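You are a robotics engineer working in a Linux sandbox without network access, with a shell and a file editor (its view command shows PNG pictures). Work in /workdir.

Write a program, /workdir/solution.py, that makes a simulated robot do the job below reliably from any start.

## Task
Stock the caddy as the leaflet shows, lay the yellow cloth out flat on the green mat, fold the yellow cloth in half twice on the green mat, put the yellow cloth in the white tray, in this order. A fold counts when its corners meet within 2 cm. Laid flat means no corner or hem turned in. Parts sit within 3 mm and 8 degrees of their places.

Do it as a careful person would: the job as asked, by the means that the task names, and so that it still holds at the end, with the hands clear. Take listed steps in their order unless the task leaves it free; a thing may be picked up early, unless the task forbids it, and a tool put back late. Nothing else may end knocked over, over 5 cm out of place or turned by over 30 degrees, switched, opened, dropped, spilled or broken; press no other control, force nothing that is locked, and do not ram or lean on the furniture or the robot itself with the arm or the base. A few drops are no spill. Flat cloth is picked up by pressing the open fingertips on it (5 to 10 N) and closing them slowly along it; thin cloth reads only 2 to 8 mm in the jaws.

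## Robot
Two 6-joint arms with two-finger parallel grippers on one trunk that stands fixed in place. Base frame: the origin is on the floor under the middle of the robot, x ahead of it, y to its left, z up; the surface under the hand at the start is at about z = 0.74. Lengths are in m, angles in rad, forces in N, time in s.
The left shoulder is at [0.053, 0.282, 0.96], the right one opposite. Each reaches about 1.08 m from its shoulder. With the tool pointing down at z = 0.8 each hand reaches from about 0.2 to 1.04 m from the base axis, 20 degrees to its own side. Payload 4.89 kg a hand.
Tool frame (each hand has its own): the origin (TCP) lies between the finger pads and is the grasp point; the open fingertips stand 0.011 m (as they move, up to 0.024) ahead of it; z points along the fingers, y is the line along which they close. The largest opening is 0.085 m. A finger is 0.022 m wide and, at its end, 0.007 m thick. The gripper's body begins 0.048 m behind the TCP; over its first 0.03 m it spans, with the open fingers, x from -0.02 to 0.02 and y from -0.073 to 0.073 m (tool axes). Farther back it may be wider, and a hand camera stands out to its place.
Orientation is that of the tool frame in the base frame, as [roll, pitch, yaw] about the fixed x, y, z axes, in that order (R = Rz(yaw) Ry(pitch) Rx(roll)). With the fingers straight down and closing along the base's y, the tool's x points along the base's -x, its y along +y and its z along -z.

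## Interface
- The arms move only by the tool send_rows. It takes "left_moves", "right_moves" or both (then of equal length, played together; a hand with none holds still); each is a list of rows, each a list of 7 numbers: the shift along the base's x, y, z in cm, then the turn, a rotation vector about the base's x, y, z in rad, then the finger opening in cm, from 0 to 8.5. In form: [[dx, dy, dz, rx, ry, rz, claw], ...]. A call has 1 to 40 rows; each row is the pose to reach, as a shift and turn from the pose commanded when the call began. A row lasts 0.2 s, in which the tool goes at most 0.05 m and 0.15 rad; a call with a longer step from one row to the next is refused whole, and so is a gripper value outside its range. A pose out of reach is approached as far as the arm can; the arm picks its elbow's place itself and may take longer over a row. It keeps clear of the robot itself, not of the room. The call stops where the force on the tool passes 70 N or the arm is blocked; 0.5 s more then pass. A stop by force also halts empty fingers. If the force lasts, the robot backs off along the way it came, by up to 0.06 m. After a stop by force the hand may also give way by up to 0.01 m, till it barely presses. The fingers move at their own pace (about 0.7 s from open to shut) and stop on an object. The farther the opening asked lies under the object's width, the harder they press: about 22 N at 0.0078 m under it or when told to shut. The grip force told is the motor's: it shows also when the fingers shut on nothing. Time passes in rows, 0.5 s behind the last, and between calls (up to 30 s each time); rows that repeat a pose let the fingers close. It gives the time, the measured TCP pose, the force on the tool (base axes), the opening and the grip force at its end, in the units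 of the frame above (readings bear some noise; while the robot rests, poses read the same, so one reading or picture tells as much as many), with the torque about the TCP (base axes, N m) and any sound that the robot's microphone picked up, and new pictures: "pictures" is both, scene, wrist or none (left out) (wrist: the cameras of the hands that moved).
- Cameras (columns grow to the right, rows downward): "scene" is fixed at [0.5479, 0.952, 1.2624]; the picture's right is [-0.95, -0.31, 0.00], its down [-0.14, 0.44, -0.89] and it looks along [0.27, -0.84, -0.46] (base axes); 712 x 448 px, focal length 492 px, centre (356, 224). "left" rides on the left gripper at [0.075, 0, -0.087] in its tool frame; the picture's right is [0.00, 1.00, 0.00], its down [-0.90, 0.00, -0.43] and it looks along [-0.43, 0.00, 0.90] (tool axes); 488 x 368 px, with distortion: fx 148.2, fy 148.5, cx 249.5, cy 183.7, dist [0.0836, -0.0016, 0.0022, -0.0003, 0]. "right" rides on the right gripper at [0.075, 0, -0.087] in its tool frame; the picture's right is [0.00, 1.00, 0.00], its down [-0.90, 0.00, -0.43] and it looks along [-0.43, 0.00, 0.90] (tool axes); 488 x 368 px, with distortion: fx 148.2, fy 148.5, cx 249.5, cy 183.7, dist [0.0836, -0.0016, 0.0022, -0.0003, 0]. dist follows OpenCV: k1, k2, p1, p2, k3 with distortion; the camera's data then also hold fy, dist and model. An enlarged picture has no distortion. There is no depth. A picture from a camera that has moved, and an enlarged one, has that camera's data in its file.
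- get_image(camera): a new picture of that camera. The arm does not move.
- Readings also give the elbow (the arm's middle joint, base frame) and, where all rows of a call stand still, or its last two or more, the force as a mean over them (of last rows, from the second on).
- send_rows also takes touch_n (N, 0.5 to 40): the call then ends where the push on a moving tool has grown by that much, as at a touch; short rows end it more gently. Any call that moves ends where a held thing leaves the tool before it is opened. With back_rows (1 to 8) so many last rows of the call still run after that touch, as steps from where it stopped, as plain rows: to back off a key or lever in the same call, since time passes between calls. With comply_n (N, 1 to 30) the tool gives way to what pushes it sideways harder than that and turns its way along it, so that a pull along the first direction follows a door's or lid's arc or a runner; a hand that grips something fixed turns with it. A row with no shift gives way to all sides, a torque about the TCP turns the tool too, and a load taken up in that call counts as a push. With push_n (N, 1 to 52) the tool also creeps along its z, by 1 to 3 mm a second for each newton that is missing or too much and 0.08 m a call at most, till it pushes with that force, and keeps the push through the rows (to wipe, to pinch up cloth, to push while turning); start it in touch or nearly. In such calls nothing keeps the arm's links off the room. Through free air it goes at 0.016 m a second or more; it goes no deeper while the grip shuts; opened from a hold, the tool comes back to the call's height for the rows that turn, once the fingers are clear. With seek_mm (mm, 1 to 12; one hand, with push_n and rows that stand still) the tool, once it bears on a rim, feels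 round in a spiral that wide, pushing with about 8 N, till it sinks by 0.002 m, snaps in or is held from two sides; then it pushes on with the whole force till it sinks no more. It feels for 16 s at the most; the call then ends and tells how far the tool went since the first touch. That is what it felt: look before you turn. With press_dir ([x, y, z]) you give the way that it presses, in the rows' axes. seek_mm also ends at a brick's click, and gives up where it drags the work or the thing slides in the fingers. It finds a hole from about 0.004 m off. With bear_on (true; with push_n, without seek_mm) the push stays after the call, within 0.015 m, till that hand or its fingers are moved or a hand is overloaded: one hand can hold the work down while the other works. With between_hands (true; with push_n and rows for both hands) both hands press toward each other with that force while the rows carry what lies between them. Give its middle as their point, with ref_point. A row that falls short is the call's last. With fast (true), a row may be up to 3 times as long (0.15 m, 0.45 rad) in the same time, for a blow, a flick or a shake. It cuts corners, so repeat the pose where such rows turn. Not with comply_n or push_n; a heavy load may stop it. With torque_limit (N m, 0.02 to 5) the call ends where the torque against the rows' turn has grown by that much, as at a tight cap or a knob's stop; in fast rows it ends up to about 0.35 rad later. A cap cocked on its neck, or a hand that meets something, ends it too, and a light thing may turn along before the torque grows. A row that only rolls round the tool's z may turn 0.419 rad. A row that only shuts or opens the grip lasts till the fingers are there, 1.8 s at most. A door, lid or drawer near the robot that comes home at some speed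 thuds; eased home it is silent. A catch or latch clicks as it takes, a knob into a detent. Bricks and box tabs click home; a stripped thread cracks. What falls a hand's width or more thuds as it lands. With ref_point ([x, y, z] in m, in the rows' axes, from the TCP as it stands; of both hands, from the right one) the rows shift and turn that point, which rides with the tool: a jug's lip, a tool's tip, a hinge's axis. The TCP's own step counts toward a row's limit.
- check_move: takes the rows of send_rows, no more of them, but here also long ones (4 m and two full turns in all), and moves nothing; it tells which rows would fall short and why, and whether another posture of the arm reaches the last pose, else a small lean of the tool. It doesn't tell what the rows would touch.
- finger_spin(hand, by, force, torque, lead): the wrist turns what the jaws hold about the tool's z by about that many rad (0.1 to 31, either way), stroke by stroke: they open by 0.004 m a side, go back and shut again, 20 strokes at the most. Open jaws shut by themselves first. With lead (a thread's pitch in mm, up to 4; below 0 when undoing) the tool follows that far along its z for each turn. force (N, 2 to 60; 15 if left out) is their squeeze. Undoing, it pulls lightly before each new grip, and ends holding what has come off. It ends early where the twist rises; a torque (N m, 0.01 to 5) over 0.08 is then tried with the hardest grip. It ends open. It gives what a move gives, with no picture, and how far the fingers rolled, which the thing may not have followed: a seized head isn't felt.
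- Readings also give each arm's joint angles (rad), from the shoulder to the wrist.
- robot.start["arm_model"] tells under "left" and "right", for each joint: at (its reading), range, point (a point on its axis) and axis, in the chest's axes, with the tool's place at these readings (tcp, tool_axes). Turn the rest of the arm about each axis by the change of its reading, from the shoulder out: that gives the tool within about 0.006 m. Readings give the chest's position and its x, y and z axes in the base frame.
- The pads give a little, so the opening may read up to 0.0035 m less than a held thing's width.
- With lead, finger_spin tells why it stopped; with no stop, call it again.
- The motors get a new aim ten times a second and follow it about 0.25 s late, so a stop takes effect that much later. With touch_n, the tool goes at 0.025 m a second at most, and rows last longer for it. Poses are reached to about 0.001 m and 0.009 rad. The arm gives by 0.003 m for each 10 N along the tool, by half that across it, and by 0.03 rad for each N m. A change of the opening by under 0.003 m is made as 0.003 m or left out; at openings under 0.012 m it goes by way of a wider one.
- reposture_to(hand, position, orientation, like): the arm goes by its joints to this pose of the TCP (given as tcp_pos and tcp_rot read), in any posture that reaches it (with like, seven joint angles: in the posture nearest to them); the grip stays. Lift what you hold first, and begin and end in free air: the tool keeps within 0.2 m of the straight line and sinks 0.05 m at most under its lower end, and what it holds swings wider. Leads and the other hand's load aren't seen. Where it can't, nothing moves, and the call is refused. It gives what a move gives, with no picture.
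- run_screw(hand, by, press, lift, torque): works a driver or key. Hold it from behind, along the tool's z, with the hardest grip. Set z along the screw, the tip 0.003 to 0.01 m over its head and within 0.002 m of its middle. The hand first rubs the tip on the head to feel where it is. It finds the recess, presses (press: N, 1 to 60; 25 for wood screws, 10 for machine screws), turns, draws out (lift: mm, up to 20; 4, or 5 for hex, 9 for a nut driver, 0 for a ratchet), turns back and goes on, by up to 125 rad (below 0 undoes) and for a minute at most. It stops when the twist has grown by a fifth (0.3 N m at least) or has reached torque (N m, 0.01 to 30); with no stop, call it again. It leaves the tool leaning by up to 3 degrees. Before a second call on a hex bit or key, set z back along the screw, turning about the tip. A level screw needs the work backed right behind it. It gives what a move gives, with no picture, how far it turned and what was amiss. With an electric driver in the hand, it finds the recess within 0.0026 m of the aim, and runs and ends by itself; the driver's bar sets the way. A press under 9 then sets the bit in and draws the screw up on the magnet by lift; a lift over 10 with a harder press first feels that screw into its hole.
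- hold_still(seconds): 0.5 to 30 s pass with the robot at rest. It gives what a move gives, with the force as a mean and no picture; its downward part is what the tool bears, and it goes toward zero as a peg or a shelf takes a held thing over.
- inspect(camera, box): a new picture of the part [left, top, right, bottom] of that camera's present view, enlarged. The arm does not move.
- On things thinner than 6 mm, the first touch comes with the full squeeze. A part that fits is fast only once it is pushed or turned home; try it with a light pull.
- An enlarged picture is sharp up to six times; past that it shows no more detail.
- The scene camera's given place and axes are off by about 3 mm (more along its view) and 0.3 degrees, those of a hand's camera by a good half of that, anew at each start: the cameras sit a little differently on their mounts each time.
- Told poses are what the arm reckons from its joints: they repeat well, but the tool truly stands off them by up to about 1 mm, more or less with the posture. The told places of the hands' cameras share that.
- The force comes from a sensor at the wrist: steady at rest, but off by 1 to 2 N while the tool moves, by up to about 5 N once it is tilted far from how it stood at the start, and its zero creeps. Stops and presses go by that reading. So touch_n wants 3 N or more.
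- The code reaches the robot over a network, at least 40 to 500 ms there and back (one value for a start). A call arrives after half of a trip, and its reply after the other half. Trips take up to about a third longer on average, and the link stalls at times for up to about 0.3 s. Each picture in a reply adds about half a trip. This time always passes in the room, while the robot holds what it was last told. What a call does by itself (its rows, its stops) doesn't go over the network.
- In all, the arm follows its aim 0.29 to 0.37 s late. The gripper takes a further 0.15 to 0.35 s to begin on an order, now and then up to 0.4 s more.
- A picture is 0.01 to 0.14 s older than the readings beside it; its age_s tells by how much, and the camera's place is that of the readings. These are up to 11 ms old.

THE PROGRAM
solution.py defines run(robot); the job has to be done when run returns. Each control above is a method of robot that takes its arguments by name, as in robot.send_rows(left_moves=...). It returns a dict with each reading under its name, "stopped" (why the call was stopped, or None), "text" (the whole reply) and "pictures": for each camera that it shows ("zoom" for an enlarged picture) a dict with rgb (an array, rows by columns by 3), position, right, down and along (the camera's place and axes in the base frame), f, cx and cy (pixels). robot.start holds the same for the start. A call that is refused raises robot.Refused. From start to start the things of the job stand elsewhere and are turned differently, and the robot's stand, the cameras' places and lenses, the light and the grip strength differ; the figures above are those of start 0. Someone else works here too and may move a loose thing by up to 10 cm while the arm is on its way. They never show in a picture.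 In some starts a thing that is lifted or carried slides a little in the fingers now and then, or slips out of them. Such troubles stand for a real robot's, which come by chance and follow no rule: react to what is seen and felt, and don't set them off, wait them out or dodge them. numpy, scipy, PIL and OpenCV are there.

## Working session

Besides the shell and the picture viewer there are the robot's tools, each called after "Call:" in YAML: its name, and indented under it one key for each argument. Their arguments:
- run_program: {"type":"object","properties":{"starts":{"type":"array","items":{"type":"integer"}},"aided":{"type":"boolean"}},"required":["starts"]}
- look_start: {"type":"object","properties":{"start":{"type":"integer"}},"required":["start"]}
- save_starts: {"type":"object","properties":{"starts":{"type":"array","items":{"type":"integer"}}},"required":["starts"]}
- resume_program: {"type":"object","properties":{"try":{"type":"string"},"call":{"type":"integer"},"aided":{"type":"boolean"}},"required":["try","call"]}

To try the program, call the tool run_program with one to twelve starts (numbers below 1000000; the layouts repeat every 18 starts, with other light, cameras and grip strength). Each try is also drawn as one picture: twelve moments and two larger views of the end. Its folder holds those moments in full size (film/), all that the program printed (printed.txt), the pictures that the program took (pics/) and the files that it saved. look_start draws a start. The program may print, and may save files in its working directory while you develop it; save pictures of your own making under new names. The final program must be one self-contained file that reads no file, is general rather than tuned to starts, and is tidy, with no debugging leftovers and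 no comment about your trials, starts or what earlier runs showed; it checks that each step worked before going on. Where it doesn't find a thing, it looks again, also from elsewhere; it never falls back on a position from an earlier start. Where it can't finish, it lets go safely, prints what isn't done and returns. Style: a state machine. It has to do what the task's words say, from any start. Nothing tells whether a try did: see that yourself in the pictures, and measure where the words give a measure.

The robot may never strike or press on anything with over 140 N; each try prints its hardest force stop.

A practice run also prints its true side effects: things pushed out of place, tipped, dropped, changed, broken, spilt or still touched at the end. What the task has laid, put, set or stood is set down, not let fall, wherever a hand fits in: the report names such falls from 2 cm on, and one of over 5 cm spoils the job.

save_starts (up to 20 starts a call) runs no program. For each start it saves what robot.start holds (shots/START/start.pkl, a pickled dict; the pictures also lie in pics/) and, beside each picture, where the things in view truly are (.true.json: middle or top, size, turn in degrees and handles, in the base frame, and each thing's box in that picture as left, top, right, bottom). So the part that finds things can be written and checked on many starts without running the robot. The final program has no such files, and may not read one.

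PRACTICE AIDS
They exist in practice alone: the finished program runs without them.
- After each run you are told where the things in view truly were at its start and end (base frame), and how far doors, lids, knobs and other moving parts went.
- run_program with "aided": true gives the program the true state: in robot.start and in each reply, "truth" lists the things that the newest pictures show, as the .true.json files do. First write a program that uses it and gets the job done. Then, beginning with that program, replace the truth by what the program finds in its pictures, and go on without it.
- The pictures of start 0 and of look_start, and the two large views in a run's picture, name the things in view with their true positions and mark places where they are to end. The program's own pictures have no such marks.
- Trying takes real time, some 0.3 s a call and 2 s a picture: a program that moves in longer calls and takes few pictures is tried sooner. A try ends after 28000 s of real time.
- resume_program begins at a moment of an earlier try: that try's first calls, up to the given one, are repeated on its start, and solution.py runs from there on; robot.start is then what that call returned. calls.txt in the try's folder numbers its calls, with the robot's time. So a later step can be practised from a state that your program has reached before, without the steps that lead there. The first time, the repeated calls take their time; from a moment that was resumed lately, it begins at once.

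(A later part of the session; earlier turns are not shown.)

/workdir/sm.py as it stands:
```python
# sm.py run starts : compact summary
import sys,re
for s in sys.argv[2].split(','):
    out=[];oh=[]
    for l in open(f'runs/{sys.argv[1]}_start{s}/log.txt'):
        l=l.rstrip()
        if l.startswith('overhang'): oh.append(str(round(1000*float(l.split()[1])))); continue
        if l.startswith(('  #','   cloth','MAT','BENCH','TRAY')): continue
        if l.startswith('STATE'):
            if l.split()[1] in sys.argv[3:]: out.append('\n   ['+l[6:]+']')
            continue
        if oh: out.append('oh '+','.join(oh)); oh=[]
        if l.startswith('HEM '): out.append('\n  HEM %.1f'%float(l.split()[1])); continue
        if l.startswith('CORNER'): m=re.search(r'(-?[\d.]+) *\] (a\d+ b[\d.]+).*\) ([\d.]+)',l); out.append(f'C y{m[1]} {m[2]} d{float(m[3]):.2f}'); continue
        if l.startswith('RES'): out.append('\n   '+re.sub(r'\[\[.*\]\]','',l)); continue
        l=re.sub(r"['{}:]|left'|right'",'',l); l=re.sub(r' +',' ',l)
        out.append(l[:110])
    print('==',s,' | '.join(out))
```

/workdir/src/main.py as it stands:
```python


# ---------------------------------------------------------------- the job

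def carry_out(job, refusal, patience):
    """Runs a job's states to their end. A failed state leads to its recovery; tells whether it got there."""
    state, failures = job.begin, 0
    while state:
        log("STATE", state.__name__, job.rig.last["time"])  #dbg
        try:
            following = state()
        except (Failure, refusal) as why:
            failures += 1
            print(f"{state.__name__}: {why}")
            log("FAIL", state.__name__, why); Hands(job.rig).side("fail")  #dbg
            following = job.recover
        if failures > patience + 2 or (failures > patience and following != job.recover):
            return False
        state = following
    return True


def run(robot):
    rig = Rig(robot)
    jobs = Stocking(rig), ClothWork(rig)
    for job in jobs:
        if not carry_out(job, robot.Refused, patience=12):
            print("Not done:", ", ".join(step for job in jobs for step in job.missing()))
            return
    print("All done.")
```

Call:
run_program:
  starts: [0,2,3,4,6,7,11,14]
  aided: true

```text
start 0: the program ran to its end; ended at 508 s after 339 calls; force stops 0; side effects: none; picture: runs/037_start0/film.png
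truly, at the start (base frame, m): air blower middle [0.714, 0.305, 0.802], turned -87.0 degrees; acetone dropper middle [0.736, 0.206, 0.785], turned 82.0 degrees; alcohol dropper middle [0.827, 0.185, 0.785], turned 103.0 degrees; swab tube middle [0.786, 0.275, 0.787], turned 131.0 degrees; inspection loupe middle [0.674, 0.237, 0.763], turned -80.0 degrees; lens tissue pack middle [0.709, 0.521, 0.771], turned 114.0 degrees; finger cot tub middle [0.777, 0.381, 0.765], turned -3.0 degrees; lens brush middle [0.696, 0.436, 0.786], turned -100.0 degrees; yellow cloth middle [0.731, -0.386, 0.759], its own corners [[0.697, -0.3, 0.741], [0.743, -0.351, 0.741], [0.735, -0.356, 0.778], [0.627, -0.472, 0.741]], 29% lying open; green mat top [0.82, -0.02, 0.742], turned -90.0 degrees; white tray top [0.999, -0.338, 0.744], turned -70.0 degrees; white tray middle [0.999, -0.338, 0.752], turned -70.0 degrees; cleaning caddy middle [0.89, 0.34, 0.754], turned -90.0 degrees
truly, at the end (base frame, m): air blower middle [0.714, 0.305, 0.802], turned -87.0 degrees; acetone dropper middle [0.736, 0.206, 0.785], turned 82.0 degrees; alcohol dropper middle [0.899, 0.193, 0.756], turned 90.0 degrees; swab tube middle [0.786, 0.275, 0.787], turned 131.0 degrees; inspection loupe middle [0.674, 0.237, 0.763], turned -80.0 degrees; lens tissue pack middle [0.709, 0.521, 0.771], turned 114.0 degrees; finger cot tub middle [0.777, 0.381, 0.765], turned -3.0 degrees; lens brush middle [0.696, 0.436, 0.786], turned -100.0 degrees; yellow cloth middle [0.715, -0.067, 0.742], its own corners [[0.593, -0.21, 0.714], [0.582, 0.081, 0.729], [0.865, 0.079, 0.753], [0.858, -0.2, 0.744]], 92% lying open; green mat top [0.82, -0.02, 0.742], turned -90.0 degrees; white tray top [0.999, -0.338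, 0.744], turned -70.0 degrees; cleaning caddy middle [0.89, 0.34, 0.754], turned -90.0 degrees
align_hem: the near hem isn't straight
align_hem: the near hem isn't straight
align_hem: the hem doesn't overhang as it should
False

start 2: the program ran to its end; ended at 525 s after 266 calls; force stops 0; side effects: none; picture: runs/037_start2/film.png
truly, at the start (base frame, m): air blower middle [0.675, 0.298, 0.802], turned 11.0 degrees; acetone dropper middle [0.912, 0.545, 0.785], turned -122.0 degrees; alcohol dropper middle [0.726, 0.484, 0.785], turned 168.0 degrees; swab tube middle [0.782, 0.422, 0.787], turned -135.0 degrees; inspection loupe middle [0.601, 0.021, 0.763], turned 76.0 degrees; lens tissue pack middle [0.716, 0.566, 0.771], turned 134.0 degrees; finger cot tub middle [0.784, 0.277, 0.765], turned -65.0 degrees; lens brush middle [0.658, 0.426, 0.786], turned -96.0 degrees; yellow cloth middle [0.73, -0.333, 0.757], its own corners [[0.696, -0.244, 0.741], [0.782, -0.28, 0.742], [0.783, -0.289, 0.746], [0.622, -0.39, 0.741]], 26% lying open; green mat top [0.82, -0.02, 0.742], turned -90.0 degrees; white tray top [1.053, -0.322, 0.744], turned -55.0 degrees; cleaning caddy middle [0.89, 0.34, 0.754], turned -90.0 degrees
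truly, at the end (base frame, m): air blower middle [0.675, 0.298, 0.802], turned 11.0 degrees; acetone dropper middle [0.912, 0.545, 0.785], turned -122.0 degrees; alcohol dropper middle [0.726, 0.484, 0.785], turned 168.0 degrees; swab tube middle [0.782, 0.422, 0.787], turned -135.0 degrees; inspection loupe middle [0.875, 0.126, 0.762], turned 24.0 degrees; lens tissue pack middle [0.716, 0.566, 0.771], turned 134.0 degrees; finger cot tub middle [0.784, 0.277, 0.765], turned -65.0 degrees; lens brush middle [0.658, 0.426, 0.786], turned -96.0 degrees; yellow cloth middle [0.785, -0.072, 0.756], its own corners [[0.747, -0.042, 0.743], [0.801, 0.1, 0.754], [0.813, 0.01, 0.743], [0.756, -0.198, 0.743]], 38% lying open; green mat top [0.82, -0.02, 0.742], turned -90.0 degrees; white tray top [1.053, -0.322, 0.744], turned -55.0 degrees; cleaning caddy middle [0.89, 0.34, 0.754], turned -90.0 degrees
offer_hem: the hands don't hold the two ends of a hem
check_flat: the cloth doesn't lie as it should
first_corner: the left hand fell short
False

start 3: the program ran to its end; ended at 445 s after 255 calls; force stops 0; side effects: none; picture: runs/037_start3/film.png
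truly, at the start (base frame, m): air blower middle [0.745, 0.204, 0.802], turned 85.0 degrees; acetone dropper middle [0.623, 0.156, 0.785], turned 19.0 degrees; alcohol dropper middle [0.877, 0.483, 0.785], turned -155.0 degrees; swab tube middle [0.637, 0.403, 0.787], turned 43.0 degrees; inspection loupe middle [0.798, 0.128, 0.764], turned 34.0 degrees; lens tissue pack middle [0.653, 0.484, 0.771], turned -76.0 degrees; finger cot tub middle [0.77, 0.273, 0.765], turned 15.0 degrees; lens brush middle [0.636, 0.274, 0.786], turned -95.0 degrees; yellow cloth middle [0.739, -0.445, 0.758], its own corners [[0.695, -0.36, 0.744], [0.763, -0.383, 0.742], [0.787, -0.411, 0.759], [0.634, -0.516, 0.741]], 30% lying open; green mat top [0.82, -0.07, 0.742], turned -90.0 degrees; white tray top [1.005, -0.379, 0.744], turned -88.0 degrees
truly, at the end (base frame, m): air blower middle [0.745, 0.204, 0.802], turned 85.0 degrees; acetone dropper middle [0.623, 0.156, 0.785], turned 19.0 degrees; alcohol dropper middle [0.877, 0.483, 0.785], turned -155.0 degrees; swab tube middle [0.637, 0.403, 0.787], turned 43.0 degrees; inspection loupe middle [0.815, 0.147, 0.763], turned 45.0 degrees; lens tissue pack middle [0.653, 0.484, 0.771], turned -76.0 degrees; finger cot tub middle [0.77, 0.273, 0.765], turned 15.0 degrees; lens brush middle [0.636, 0.274, 0.786], turned -95.0 degrees; yellow cloth middle [0.788, -0.162, 0.755], its own corners [[0.755, 0.017, 0.751], [0.775, -0.142, 0.759], [0.75, -0.231, 0.743], [0.749, -0.112, 0.744]], 30% lying open; green mat top [0.82, -0.07, 0.742], turned -90.0 degrees; white tray top [1.005, -0.379, 0.744], turned -88.0 degrees; cleaning caddy middle [0.89, 0.29, 0.754], turned -90.0 degrees
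align_hem: the near hem isn't straight
lay_out: missed the overhanging cloth
first_corner: the left hand fell short
False

start 4: the program ran to its end; ended at 369 s after 214 calls; force stops 0; side effects: none; picture: runs/037_start4/film.png
truly, at the start (base frame, m): air blower middle [0.719, 0.278, 0.802], turned -97.0 degrees; acetone dropper middle [0.621, 0.379, 0.785], turned -100.0 degrees; alcohol dropper middle [0.65, 0.483, 0.785], turned 34.0 degrees; swab tube middle [0.785, 0.213, 0.787], turned 52.0 degrees; inspection loupe middle [0.705, 0.195, 0.763], turned -122.0 degrees; lens tissue pack middle [0.751, 0.44, 0.771], turned -11.0 degrees; finger cot tub middle [0.765, 0.13, 0.765], turned -42.0 degrees; lens brush middle [0.629, 0.302, 0.786], turned -92.0 degrees; yellow cloth middle [0.708, -0.403, 0.758], its own corners [[0.668, -0.313, 0.741], [0.75, -0.349, 0.743], [0.763, -0.375, 0.75], [0.599, -0.436, 0.741]], 27% lying open; green mat top [0.82, -0.07, 0.742], turned -90.0 degrees; white tray top [1.015, -0.374, 0.744], turned -79.0 degrees
truly, at the end (base frame, m): air blower middle [0.719, 0.278, 0.802], turned -97.0 degrees; acetone dropper middle [0.621, 0.379, 0.785], turned -100.0 degrees; alcohol dropper middle [0.65, 0.483, 0.785], turned 34.0 degrees; swab tube middle [0.785, 0.213, 0.787], turned 52.0 degrees; inspection loupe middle [0.705, 0.195, 0.763], turned -122.0 degrees; lens tissue pack middle [0.751, 0.44, 0.771], turned -11.0 degrees; finger cot tub middle [0.765, 0.13, 0.765], turned -42.0 degrees; lens brush middle [0.629, 0.302, 0.786], turned -92.0 degrees; yellow cloth middle [1.018, -0.379, 0.75], its own corners [[0.949, -0.303, 0.746], [0.959, -0.313, 0.748], [0.953, -0.314, 0.762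], [0.949, -0.305, 0.745]], 25% lying open; green mat top [0.82, -0.07, 0.742], turned -90.0 degrees; white tray top [1.015, -0.374, 0.744], turned -79.0 degrees; cleaning caddy middle [0.89, 0.29, 0.754], turned -90.0 degrees
True

start 6: the program ran to its end; ended at 357 s after 180 calls; force stops 0; side effects: none; picture: runs/037_start6/film.png
truly, at the start (base frame, m): air blower middle [0.932, 0.526, 0.802], turned -87.0 degrees; acetone dropper middle [0.836, 0.424, 0.785], turned 69.0 degrees; alcohol dropper middle [0.761, 0.556, 0.785], turned -146.0 degrees; swab tube middle [0.687, 0.313, 0.787], turned -136.0 degrees; inspection loupe middle [0.747, 0.28, 0.763], turned 89.0 degrees; lens tissue pack middle [0.83, 0.284, 0.771], turned -103.0 degrees; finger cot tub middle [0.745, 0.198, 0.765], turned -87.0 degrees; lens brush middle [0.691, 0.266, 0.786], turned -101.0 degrees; yellow cloth middle [0.766, -0.376, 0.757], its own corners [[0.73, -0.285, 0.746], [0.806, -0.333, 0.743], [0.811, -0.349, 0.77], [0.663, -0.429, 0.741]], 30% lying open; green mat top [0.87, -0.02, 0.742], turned -90.0 degrees; white tray top [1.028, -0.371, 0.744], turned -73.0 degrees; cleaning caddy middle [0.94, 0.34, 0.754], turned -90.0 degrees
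truly, at the end (base frame, m): air blower middle [0.932, 0.526, 0.802], turned -87.0 degrees; acetone dropper middle [0.836, 0.424, 0.785], turned 69.0 degrees; alcohol dropper middle [0.761, 0.556, 0.785], turned -146.0 degrees; swab tube middle [0.687, 0.313, 0.787], turned -136.0 degrees; inspection loupe middle [0.747, 0.28, 0.763], turned 89.0 degrees; lens tissue pack middle [0.83, 0.284, 0.771], turned -103.0 degrees; finger cot tub middle [0.745, 0.198, 0.765], turned -87.0 degrees; lens brush middle [0.691, 0.266, 0.786], turned -101.0 degrees; yellow cloth middle [1.038, -0.362, 0.75], its own corners [[0.968, -0.292, 0.747], [0.973, -0.291, 0.749], [0.971, -0.294, 0.751], [0.965, -0.291, 0.745]], 25% lying open; green mat top [0.87, -0.02, 0.742], turned -90.0 degrees; white tray top [1.028, -0.371, 0.744], turned -73.0 degrees
True

start 7: the program ran to its end; ended at 589 s after 366 calls; force stops 0; side effects: none; picture: runs/037_start7/film.png
truly, at the start (base frame, m): air blower middle [0.815, 0.31, 0.802], turned -40.0 degrees; acetone dropper middle [0.798, 0.562, 0.785], turned 101.0 degrees; alcohol dropper middle [0.81, 0.221, 0.785], turned -75.0 degrees; swab tube middle [0.708, 0.237, 0.787], turned 93.0 degrees; inspection loupe middle [0.735, 0.331, 0.763], turned 83.0 degrees; lens tissue pack middle [0.808, 0.402, 0.771], turned 130.0 degrees; finger cot tub middle [0.704, 0.493, 0.765], turned 166.0 degrees; lens brush middle [0.803, 0.462, 0.786], turned -96.0 degrees; yellow cloth middle [0.773, -0.378, 0.759], its own corners [[0.745, -0.283, 0.741], [0.819, -0.326, 0.743], [0.809, -0.346, 0.771], [0.672, -0.433, 0.741]], 25% lying open; green mat top [0.87, -0.02, 0.742], turned -90.0 degrees; white tray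 top [1.007, -0.346, 0.744], turned -83.0 degrees; cleaning caddy middle [0.94, 0.34, 0.754], turned -90.0 degrees
truly, at the end (base frame, m): air blower middle [0.815, 0.31, 0.802], turned -40.0 degrees; acetone dropper middle [0.798, 0.562, 0.785], turned 101.0 degrees; alcohol dropper middle [0.81, 0.221, 0.785], turned -75.0 degrees; swab tube middle [0.708, 0.237, 0.787], turned 93.0 degrees; inspection loupe middle [0.735, 0.331, 0.763], turned 83.0 degrees; lens tissue pack middle [0.808, 0.402, 0.771], turned 130.0 degrees; finger cot tub middle [0.704, 0.493, 0.765], turned 166.0 degrees; lens brush middle [0.803, 0.462, 0.786], turned -96.0 degrees; yellow cloth middle [0.766, -0.04, 0.745], its own corners [[0.916, -0.182, 0.743], [0.622, -0.174, 0.732], [0.624, 0.106, 0.726], [0.891, 0.083, 0.756]], 91% lying open; green mat top [0.87, -0.02, 0.742], turned -90.0 degrees; white tray top [1.007, -0.346, 0.744], turned -83.0 degrees
align_hem: the near hem isn't straight
check_flat: the cloth doesn't lie as it should
align_hem: the near hem isn't straight
False

start 11: the program ran to its end; ended at 495 s after 275 calls; force stops 0; side effects: none; picture: runs/037_start11/film.png
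truly, at the start (base frame, m): air blower middle [0.764, 0.437, 0.802], turned 108.0 degrees; acetone dropper middle [0.629, 0.471, 0.785], turned 69.0 degrees; alcohol dropper middle [0.787, 0.182, 0.785], turned 60.0 degrees; swab tube middle [0.779, 0.236, 0.787], turned -88.0 degrees; inspection loupe middle [0.695, 0.23, 0.763], turned -20.0 degrees; lens tissue pack middle [0.693, 0.56, 0.771], turned 158.0 degrees; finger cot tub middle [0.676, 0.358, 0.765], turned 23.0 degrees; lens brush middle [0.747, 0.302, 0.786], turned -121.0 degrees; yellow cloth middle [0.703, -0.34, 0.759], its own corners [[0.666, -0.254, 0.741], [0.743, -0.28, 0.744], [0.758, -0.297, 0.752], [0.592, -0.385, 0.741]], 25% lying open; green mat top [0.82, -0.02, 0.742], turned -90.0 degrees; white tray top [0.976, -0.361, 0.744], turned -105.0 degrees
truly, at the end (base frame, m): air blower middle [0.764, 0.437, 0.802], turned 108.0 degrees; acetone dropper middle [0.629, 0.471, 0.785], turned 69.0 degrees; alcohol dropper middle [0.846, 0.198, 0.785], turned 50.0 degrees; swab tube middle [0.792, 0.275, 0.769], turned 119.0 degrees; inspection loupe middle [0.695, 0.23, 0.763], turned -20.0 degrees; lens tissue pack middle [0.693, 0.56, 0.771], turned 158.0 degrees; finger cot tub middle [0.676, 0.358, 0.765], turned 23.0 degrees; lens brush middle [0.747, 0.302, 0.786], turned -121.0 degrees; yellow cloth middle [0.75, -0.028, 0.746], its own corners [[0.874, -0.163, 0.743], [0.579, -0.139, 0.742], [0.645, 0.089, 0.745], [0.858, 0.1, 0.749]], 77% lying open; green mat top [0.82, -0.02, 0.742], turned -90.0 degrees; white tray top [0.976, -0.361, 0.744], turned -105.0 degrees; cleaning caddy middle [0.89, 0.34, 0.754], turned -90.0 degrees
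offer_hem: the hands don't hold the two ends of a hem
first_corner: no corner trails open
align_hem: the near hem isn't straight
False

start 14: the program ran to its end; ended at 314 s after 177 calls; force stops 0; side effects: none; picture: runs/037_start14/film.png
truly, at the start (base frame, m): air blower middle [0.647, 0.483, 0.802], turned -121.0 degrees; acetone dropper middle [0.803, 0.476, 0.785], turned 111.0 degrees; alcohol dropper middle [0.703, 0.154, 0.785], turned 174.0 degrees; swab tube middle [0.786, 0.225, 0.787], turned -109.0 degrees; inspection loupe middle [0.64, 0.284, 0.763], turned -9.0 degrees; lens tissue pack middle [0.684, 0.221, 0.771], turned 13.0 degrees; finger cot tub middle [0.731, 0.372, 0.765], turned -57.0 degrees; lens brush middle [0.642, 0.35, 0.786], turned -96.0 degrees; yellow cloth middle [0.713, -0.432, 0.759], its own corners [[0.677, -0.341, 0.752], [0.752, -0.339, 0.741], [0.762, -0.392, 0.765], [0.614, -0.478, 0.741]], 28% lying open; green mat top [0.82, -0.07, 0.742], turned -90.0 degrees; white tray top [0.988, -0.386, 0.744], turned -69.0 degrees; white tray middle [0.988, -0.386, 0.752], turned -69.0 degrees
truly, at the end (base frame, m): air blower middle [0.647, 0.483, 0.802], turned -121.0 degrees; acetone dropper middle [0.803, 0.476, 0.785], turned 111.0 degrees; alcohol dropper middle [0.703, 0.154, 0.785], turned 174.0 degrees; swab tube middle [0.786, 0.225, 0.787], turned -109.0 degrees; inspection loupe middle [0.64, 0.284, 0.763], turned -9.0 degrees; lens tissue pack middle [0.684, 0.221, 0.771], turned 13.0 degrees; finger cot tub middle [0.731, 0.372, 0.765], turned -57.0 degrees; lens brush middle [0.642, 0.35, 0.786], turned -96.0 degrees; yellow cloth middle [0.985, -0.385, 0.75],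 its own corners [[0.899, -0.328, 0.747], [0.904, -0.331, 0.75], [0.904, -0.341, 0.752], [0.898, -0.329, 0.745]], 25% lying open; green mat top [0.82, -0.07, 0.742], turned -90.0 degrees; white tray top [0.988, -0.386, 0.744], turned -69.0 degrees; cleaning caddy middle [0.89, 0.29, 0.754], turned -90.0 degrees
True
```

```bash
cd /workdir; python3 sm.py 037 0,2,3,4,6,7,11,14 | cut -c1-420 | grep -v "RES grip\|RES tow"
```

```text
== 0 
  HEM -0.1 | PINCH 0.0024 | oh 95,81,62,44,20 | C y-0.029 a103 b1.7 d0.33 | EDGE 0.0015 | SPAN PC 0.361 | oh 60,58,56,49,40,32,25 | C y0.033 a73 b3.2 d0.25 | EDGE 0.002 | SPAN CD 0.2507 True | HEMEND [-0.0141 0.026 ] 0.1694 | FAIL align_hem the near hem isnt straight | 
  HEM 0.5 | PINCH 0.0024 | oh 90,76,63,55,48,32 | C y0.034 a76 b2.9 d0.36 | EDGE 0.002 | SPAN PC 0.3617 | oh 72,71,70,64,56,46,34,25 | C y0.103 a84 b2.2 d0.28 | EDGE 0.0015 | SPAN CD 0.2636 True | HEMEND [0.004 0.0275] 0.2827 | HEMEND [0.0268 0.0272] 0.2698 | FAIL align_hem the near hem isnt straight | 
  HEM 0.3 | PINCH 0.0024 | oh 87,66,51,45,39,26 | C y0.075 a76 b2.0 d0.35 | EDGE 0.0015 | SPAN PC 0.3505 | oh 66,64,62,60,53,49,41,32 | C y0.082 a79 b2.5 d0.29 | EDGE 0.002 | SPAN CD 0.2632 True | HEMEND [0.0275 0.0064] 0.2854 | HEMEND [0.0277 0.0129] 0.2776 | HEMEND [0.0273 0.0165] 0.2751 | FAIL align_hem the hem doesnt overhang as it should
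== 2 
  HEM 1.7 | PINCH 0.0032 | oh 84,70,45,22 | C y0.107 a94 b2.0 d0.33 | EDGE 0.0016 | SPAN PC 0.3372 | oh 75,63,58,38,25 | C y-0.009 a96 b0.4 d0.25 | EDGE 0.0016 | SPAN CD 0.2492 True | FAIL offer_hem the hands dont hold the two ends of a hem | 
  HEM -0.6 | PINCH 0.0026 | oh 89,75,54,44,38,35,13 | C y0.056 a80 b1.8 d0.34 | oh 100,94,59,48,36,25 | C y-0.014 a74 b1.1 d0.35 | EDGE 0.0019 | SPAN PC 0.3635 | oh 77,77,73,65,58,47,33,24 | C y0.109 a79 b3.4 d0.29 | EDGE 0.0016 | SPAN CD 0.2644 True | HEMEND [0.0268 0.0263] 0.2836 | EDGE 0.0016, 0.0016 | 
   RES flat [283, 286, 296, 296, 402, 416]  0.99 0.781 | SHEET Sheet([ 0.819 -0.025] L[278. 302. 303. 293.] b9.8 r3.6) | FAIL check_flat the cloth doesnt lie as it should | 
  HEM -0.9 | PINCH 0.0026 | oh 101,81,54,43,18 | C y-0.079 a91 b1.5 d0.33 | FAIL first_corner the left hand fell short
== 3 
  HEM 0.1 | PINCH 0.0024 | oh 88,62,57,39,21 | C y-0.01 a97 b0.8 d0.32 | EDGE 0.0016 | SPAN PC 0.3496 | oh 60,61,52,41,32 | C y-0.059 a76 b3.2 d0.26 | EDGE 0.0016 | SPAN CD 0.2629 True | HEMEND [-0.0527 0.0266] 0.2925 | HEMEND [0.0461 0.0287] 0.2456 | FAIL align_hem the near hem isnt straight | 
  HEM 0.1 | PINCH 0.0024 | oh 96,77,70,53,27 | C y-0.011 a86 b2.6 d0.35 | EDGE 0.0016 | SPAN PC 0.3536 | oh 79,77,69,62,57,46,30 | C y0.053 a85 b2.7 d0.29 | EDGE 0.0016 | SPAN CD 0.2565 True | HEMEND [0.024 0.0062] 0.2839 | HEMEND [0.0215 0.0272] 0.2731 | EDGE 0.0, 0.0016 | FAIL lay_out missed the overhanging cloth | 
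  HEM 0.2 | PINCH 0.0024 | oh 74,63,56 | FAIL first_corner the left hand fell short
== 4 
  HEM 0.8 | PINCH 0.0024 | oh 94,56,61,27 | C y0.053 a66 b5.4 d0.34 | oh 82,55,37,19 | C y0.059 a57 b5.2 d0.32 | oh 58,36,26 | C y0.013 a105 b1.1 d0.27 | oh 87,55,39,35,31 | C y0.001 a85 b4.3 d0.32 | EDGE 0.0019 | SPAN PC 0.32 | oh 72,69,55,38,30 | C y-0.062 a83 b1.9 d0.28 | EDGE 0.0016 | SPAN CD 0.2576 True | HEMEND [-0.008 0.0278] 0.2872 | HEMEND [0.0301 0.024 ] 0.2777 | EDGE 0.0016, 0.0016 | 
   RES flat [283, 288, 295, 296, 398, 423]  0.99 0.753 | SHEET Sheet([ 0.819 -0.069] L[294. 295. 293. 298.] b3.8 r0.8) | PINCH 0.0024, 0.0024 | SPAN F 0.2767 | 
   RES fold1 [2, 22, 284, 286, 291, 293]  0.5 0.75 | SHEET Sheet([ 0.723 -0.045] L[149. 295. 148. 296.] b7.3 r0.5) | OVER [0.0197 0.0168] | EDGE 0.0024, 0.0024 | 
   RES fold2 [2, 12, 14, 16, 17, 19]  0.25 0.76 | SHEET Sheet([ 0.797 -0.044] L[152. 150. 151. 148.] b3.2 r1.0) | TOWGRIP 0.0035 0.38 | 
   RES tray [2, 13, 14, 15, 20, 20]  0.25 0.777 | INTRAY -0.0146 0.021 (0.15986573696136475, 0.1509999930858612)
== 6 
  HEM -0.1 | PINCH 0.0023 | oh 86,73,56,47,25 | C y0.07 a92 b2.1 d0.34 | EDGE 0.0021 | SPAN PC 0.3517 | oh 69,68,64,59,45,34,24 | C y0.052 a81 b1.0 d0.27 | EDGE 0.0016 | SPAN CD 0.2515 True | HEMEND [0.0131 0.0306] 0.2785 | HEMEND [0.0253 0.0312] 0.2714 | EDGE 0.0021, 0.0021 | 
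   RES flat [293, 296, 297, 297, 418, 419]  0.99 0.747 | SHEET Sheet([ 0.869 -0.025] L[295. 297. 295. 297.] b4.5 r1.0) | PINCH 0.0023, 0.0023 | SPAN F 0.2788 | 
   RES fold1 [4, 5, 288, 291, 292, 294]  0.51 0.748 | SHEET Sheet([ 0.769 -0.001] L[150. 291. 145. 289.] b5.5 r0.8) | OVER [0.0201 0.0164] | EDGE 0.0028, 0.0023 | 
   RES fold2 [2, 4, 5, 5, 6, 8]  0.27 0.759 | SHEET Sheet([ 0.841 -0. ] L[149. 148. 151. 150.] b3.7 r0.5) | TOWGRIP 0.0037 0.48 | 
   RES tray [4, 4, 5, 5, 9, 9]  0.25 0.775 | INTRAY -0.0051 0.0208 (0.1591920554637909, 0.1478547602891922)
== 7 
  HEM 0.9 | PINCH 0.0026 | oh 85,66,55,41,19 | C y0.078 a94 b1.5 d0.33 | EDGE 0.0016 | SPAN PC 0.3454 | oh 69,69,63,51,39,33,23 | C y0.035 a84 b1.3 d0.27 | EDGE 0.0016 | SPAN CD 0.2517 True | HEMEND [0.0083 0.0307] 0.2795 | HEMEND [0.0292 0.0295] 0.2695 | FAIL align_hem the near hem isnt straight | 
  HEM 0.6 | PINCH 0.0026 | oh 91,75,53,42,31 | C y0.078 a77 b2.6 d0.35 | EDGE 0.0016 | SPAN PC 0.3544 | oh 68,66,64,60,55,49,43,34,25 | C y0.106 a83 b2.8 d0.28 | EDGE 0.0016 | SPAN CD 0.2596 True | HEMEND [0.0282 0.0279] 0.2739 | EDGE 0.0016, 0.0019 | 
   RES flat [283, 285, 294, 298, 400, 420]  1.0 0.749 | SHEET Sheet([ 0.867 -0.023] L[299. 297. 295. 295.] b10.6 r0.5) | FAIL check_flat the cloth doesnt lie as it should | 
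  HEM -2.0 | PINCH 0.0026 | oh 87,73,58,52,43,31 | C y-0.014 a126 b0.6 d0.34 | oh 81,71,55,51,44,34,23 | C y-0.012 a127 b0.2 d0.34 | oh 95,81,60,43,29 | C y-0.026 a98 b1.8 d0.34 | EDGE 0.0026 | SPAN PC 0.3514 | oh 38,37,31 | C y-0.095 a83 b1.5 d0.25 | EDGE 0.0016 | SPAN CD 0.2513 True | HEMEND [-0.0249 0.033 ] 0.2846 | HEMEND [0.033 0.032] 0.2608 | FAIL align_hem the near hem isnt straight
== 11 
  HEM 1.1 | PINCH 0.0024 | oh 90,72,45,36,28 | C y0.105 a84 b1.3 d0.35 | EDGE 0.0016 | SPAN PC 0.36 | oh 73,72,67,59,46,35,25 | C y0.074 a79 b1.4 d0.27 | EDGE 0.0016 | SPAN CD 0.2432 True | FAIL offer_hem the hands dont hold the two ends of a hem | 
  HEM 3.0 | PINCH 0.0024 | oh 57,37,26 | C y0.062 a97 b0.9 d0.27 | oh 62,35,26 | C y0.052 a110 b0.7 d0.27 | oh 41,27 | C y0.027 a78 b1.2 d0.24 | oh 70,51,33,23 | C y0.032 a82 b1.5 d0.28 | oh 50,31 | C y0.028 a76 b2.8 d0.26 | FAIL first_corner no corner trails open | 
  HEM 0.7 | PINCH 0.0024 | oh 88,74,68,57,53,47,37,29 | C y-0.001 a77 b3.3 d0.38 | EDGE 0.0016 | SPAN PC 0.3874 | oh 62,62,53,42,33,26 | C y0.012 a82 b0.9 d0.26 | EDGE 0.0016 | SPAN CD 0.2639 True | HEMEND [-0.059 0.012] 0.2587 | FAIL align_hem the near hem isnt straight
== 14 
  HEM 1.2 | PINCH 0.0024 | oh 87,67,58,47,30 | C y0.012 a83 b1.7 d0.34 | EDGE 0.0016 | SPAN PC 0.3547 | oh 69,67,64,61,50,43,33,25 | C y0.023 a75 b2.0 d0.28 | EDGE 0.0016 | SPAN CD 0.2575 True | HEMEND [0.0176 0.0339] 0.279 | EDGE 0.0016, 0.0016 | 
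   RES flat [295, 296, 296, 298, 418, 420]  1.0 0.749 | SHEET Sheet([ 0.822 -0.074] L[298. 297. 293. 297.] b4.7 r0.4) | PINCH 0.0024, 0.0024 | SPAN F 0.2792 | 
   RES fold1 [4, 5, 287, 289, 292, 294]  0.5 0.749 | SHEET Sheet([ 0.72 -0.049] L[149. 294. 147. 296.] b3.9 r0.6) | OVER [0.0197 0.019 ] | EDGE 0.0024, 0.0024 | 
   RES fold2 [3, 4, 5, 9, 10, 11]  0.27 0.756 | SHEET Sheet([ 0.794 -0.048] L[150. 149. 152. 148.] b3.2 r0.7) | TOWGRIP 0.004 0.32 | 
   RES tray [2, 7, 8, 10, 15, 15]  0.25 0.774 | INTRAY -0.024 0.0208 (0.1616828739643097, 0.15238520503044128)
```

```bash
cd /workdir && ls && wc -l src/*.py
```

```text
build.py
dev.py
lg.sh
mont.py
pics
rs.py
runs
shots
sm.py
solution.py
src
start0
t1.py
t2.py
t3.py
t4.py
tmp
zl.py
zr.py
zs.py
zz.py
   311 src/base.py
    80 src/base0.py
   239 src/cl3.py
   233 src/cl4.py
   259 src/cl5.py
   389 src/cloth.py
    48 src/clv.py
    36 src/colour.py
    16 src/drive.py
    25 src/exp1.py
    22 src/exp10.py
    28 src/exp11.py
    30 src/exp12.py
    44 src/exp13.py
    35 src/exp14.py
    37 src/exp15.py
    41 src/exp16.py
    31 src/exp17.py
    30 src/exp18.py
    21 src/exp19.py
    93 src/exp2.py
    24 src/exp20.py
    12 src/exp21.py
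     9 src/exp22.py
    32 src/exp23.py
    10 src/exp24.py
   213 src/exp3.py
    24 src/exp4.py
    29 src/exp5.py
    51 src/exp6.py
    16 src/exp7.py
    24 src/exp8.py
    49 src/exp9.py
    23 src/f2.py
   166 src/hands.py
   285 src/items.py
     1 src/keys.py
    30 src/main.py
    12 src/res.py
   133 src/sight.py
     1 src/st.py
   390 src/stock.py
  3582 total
```

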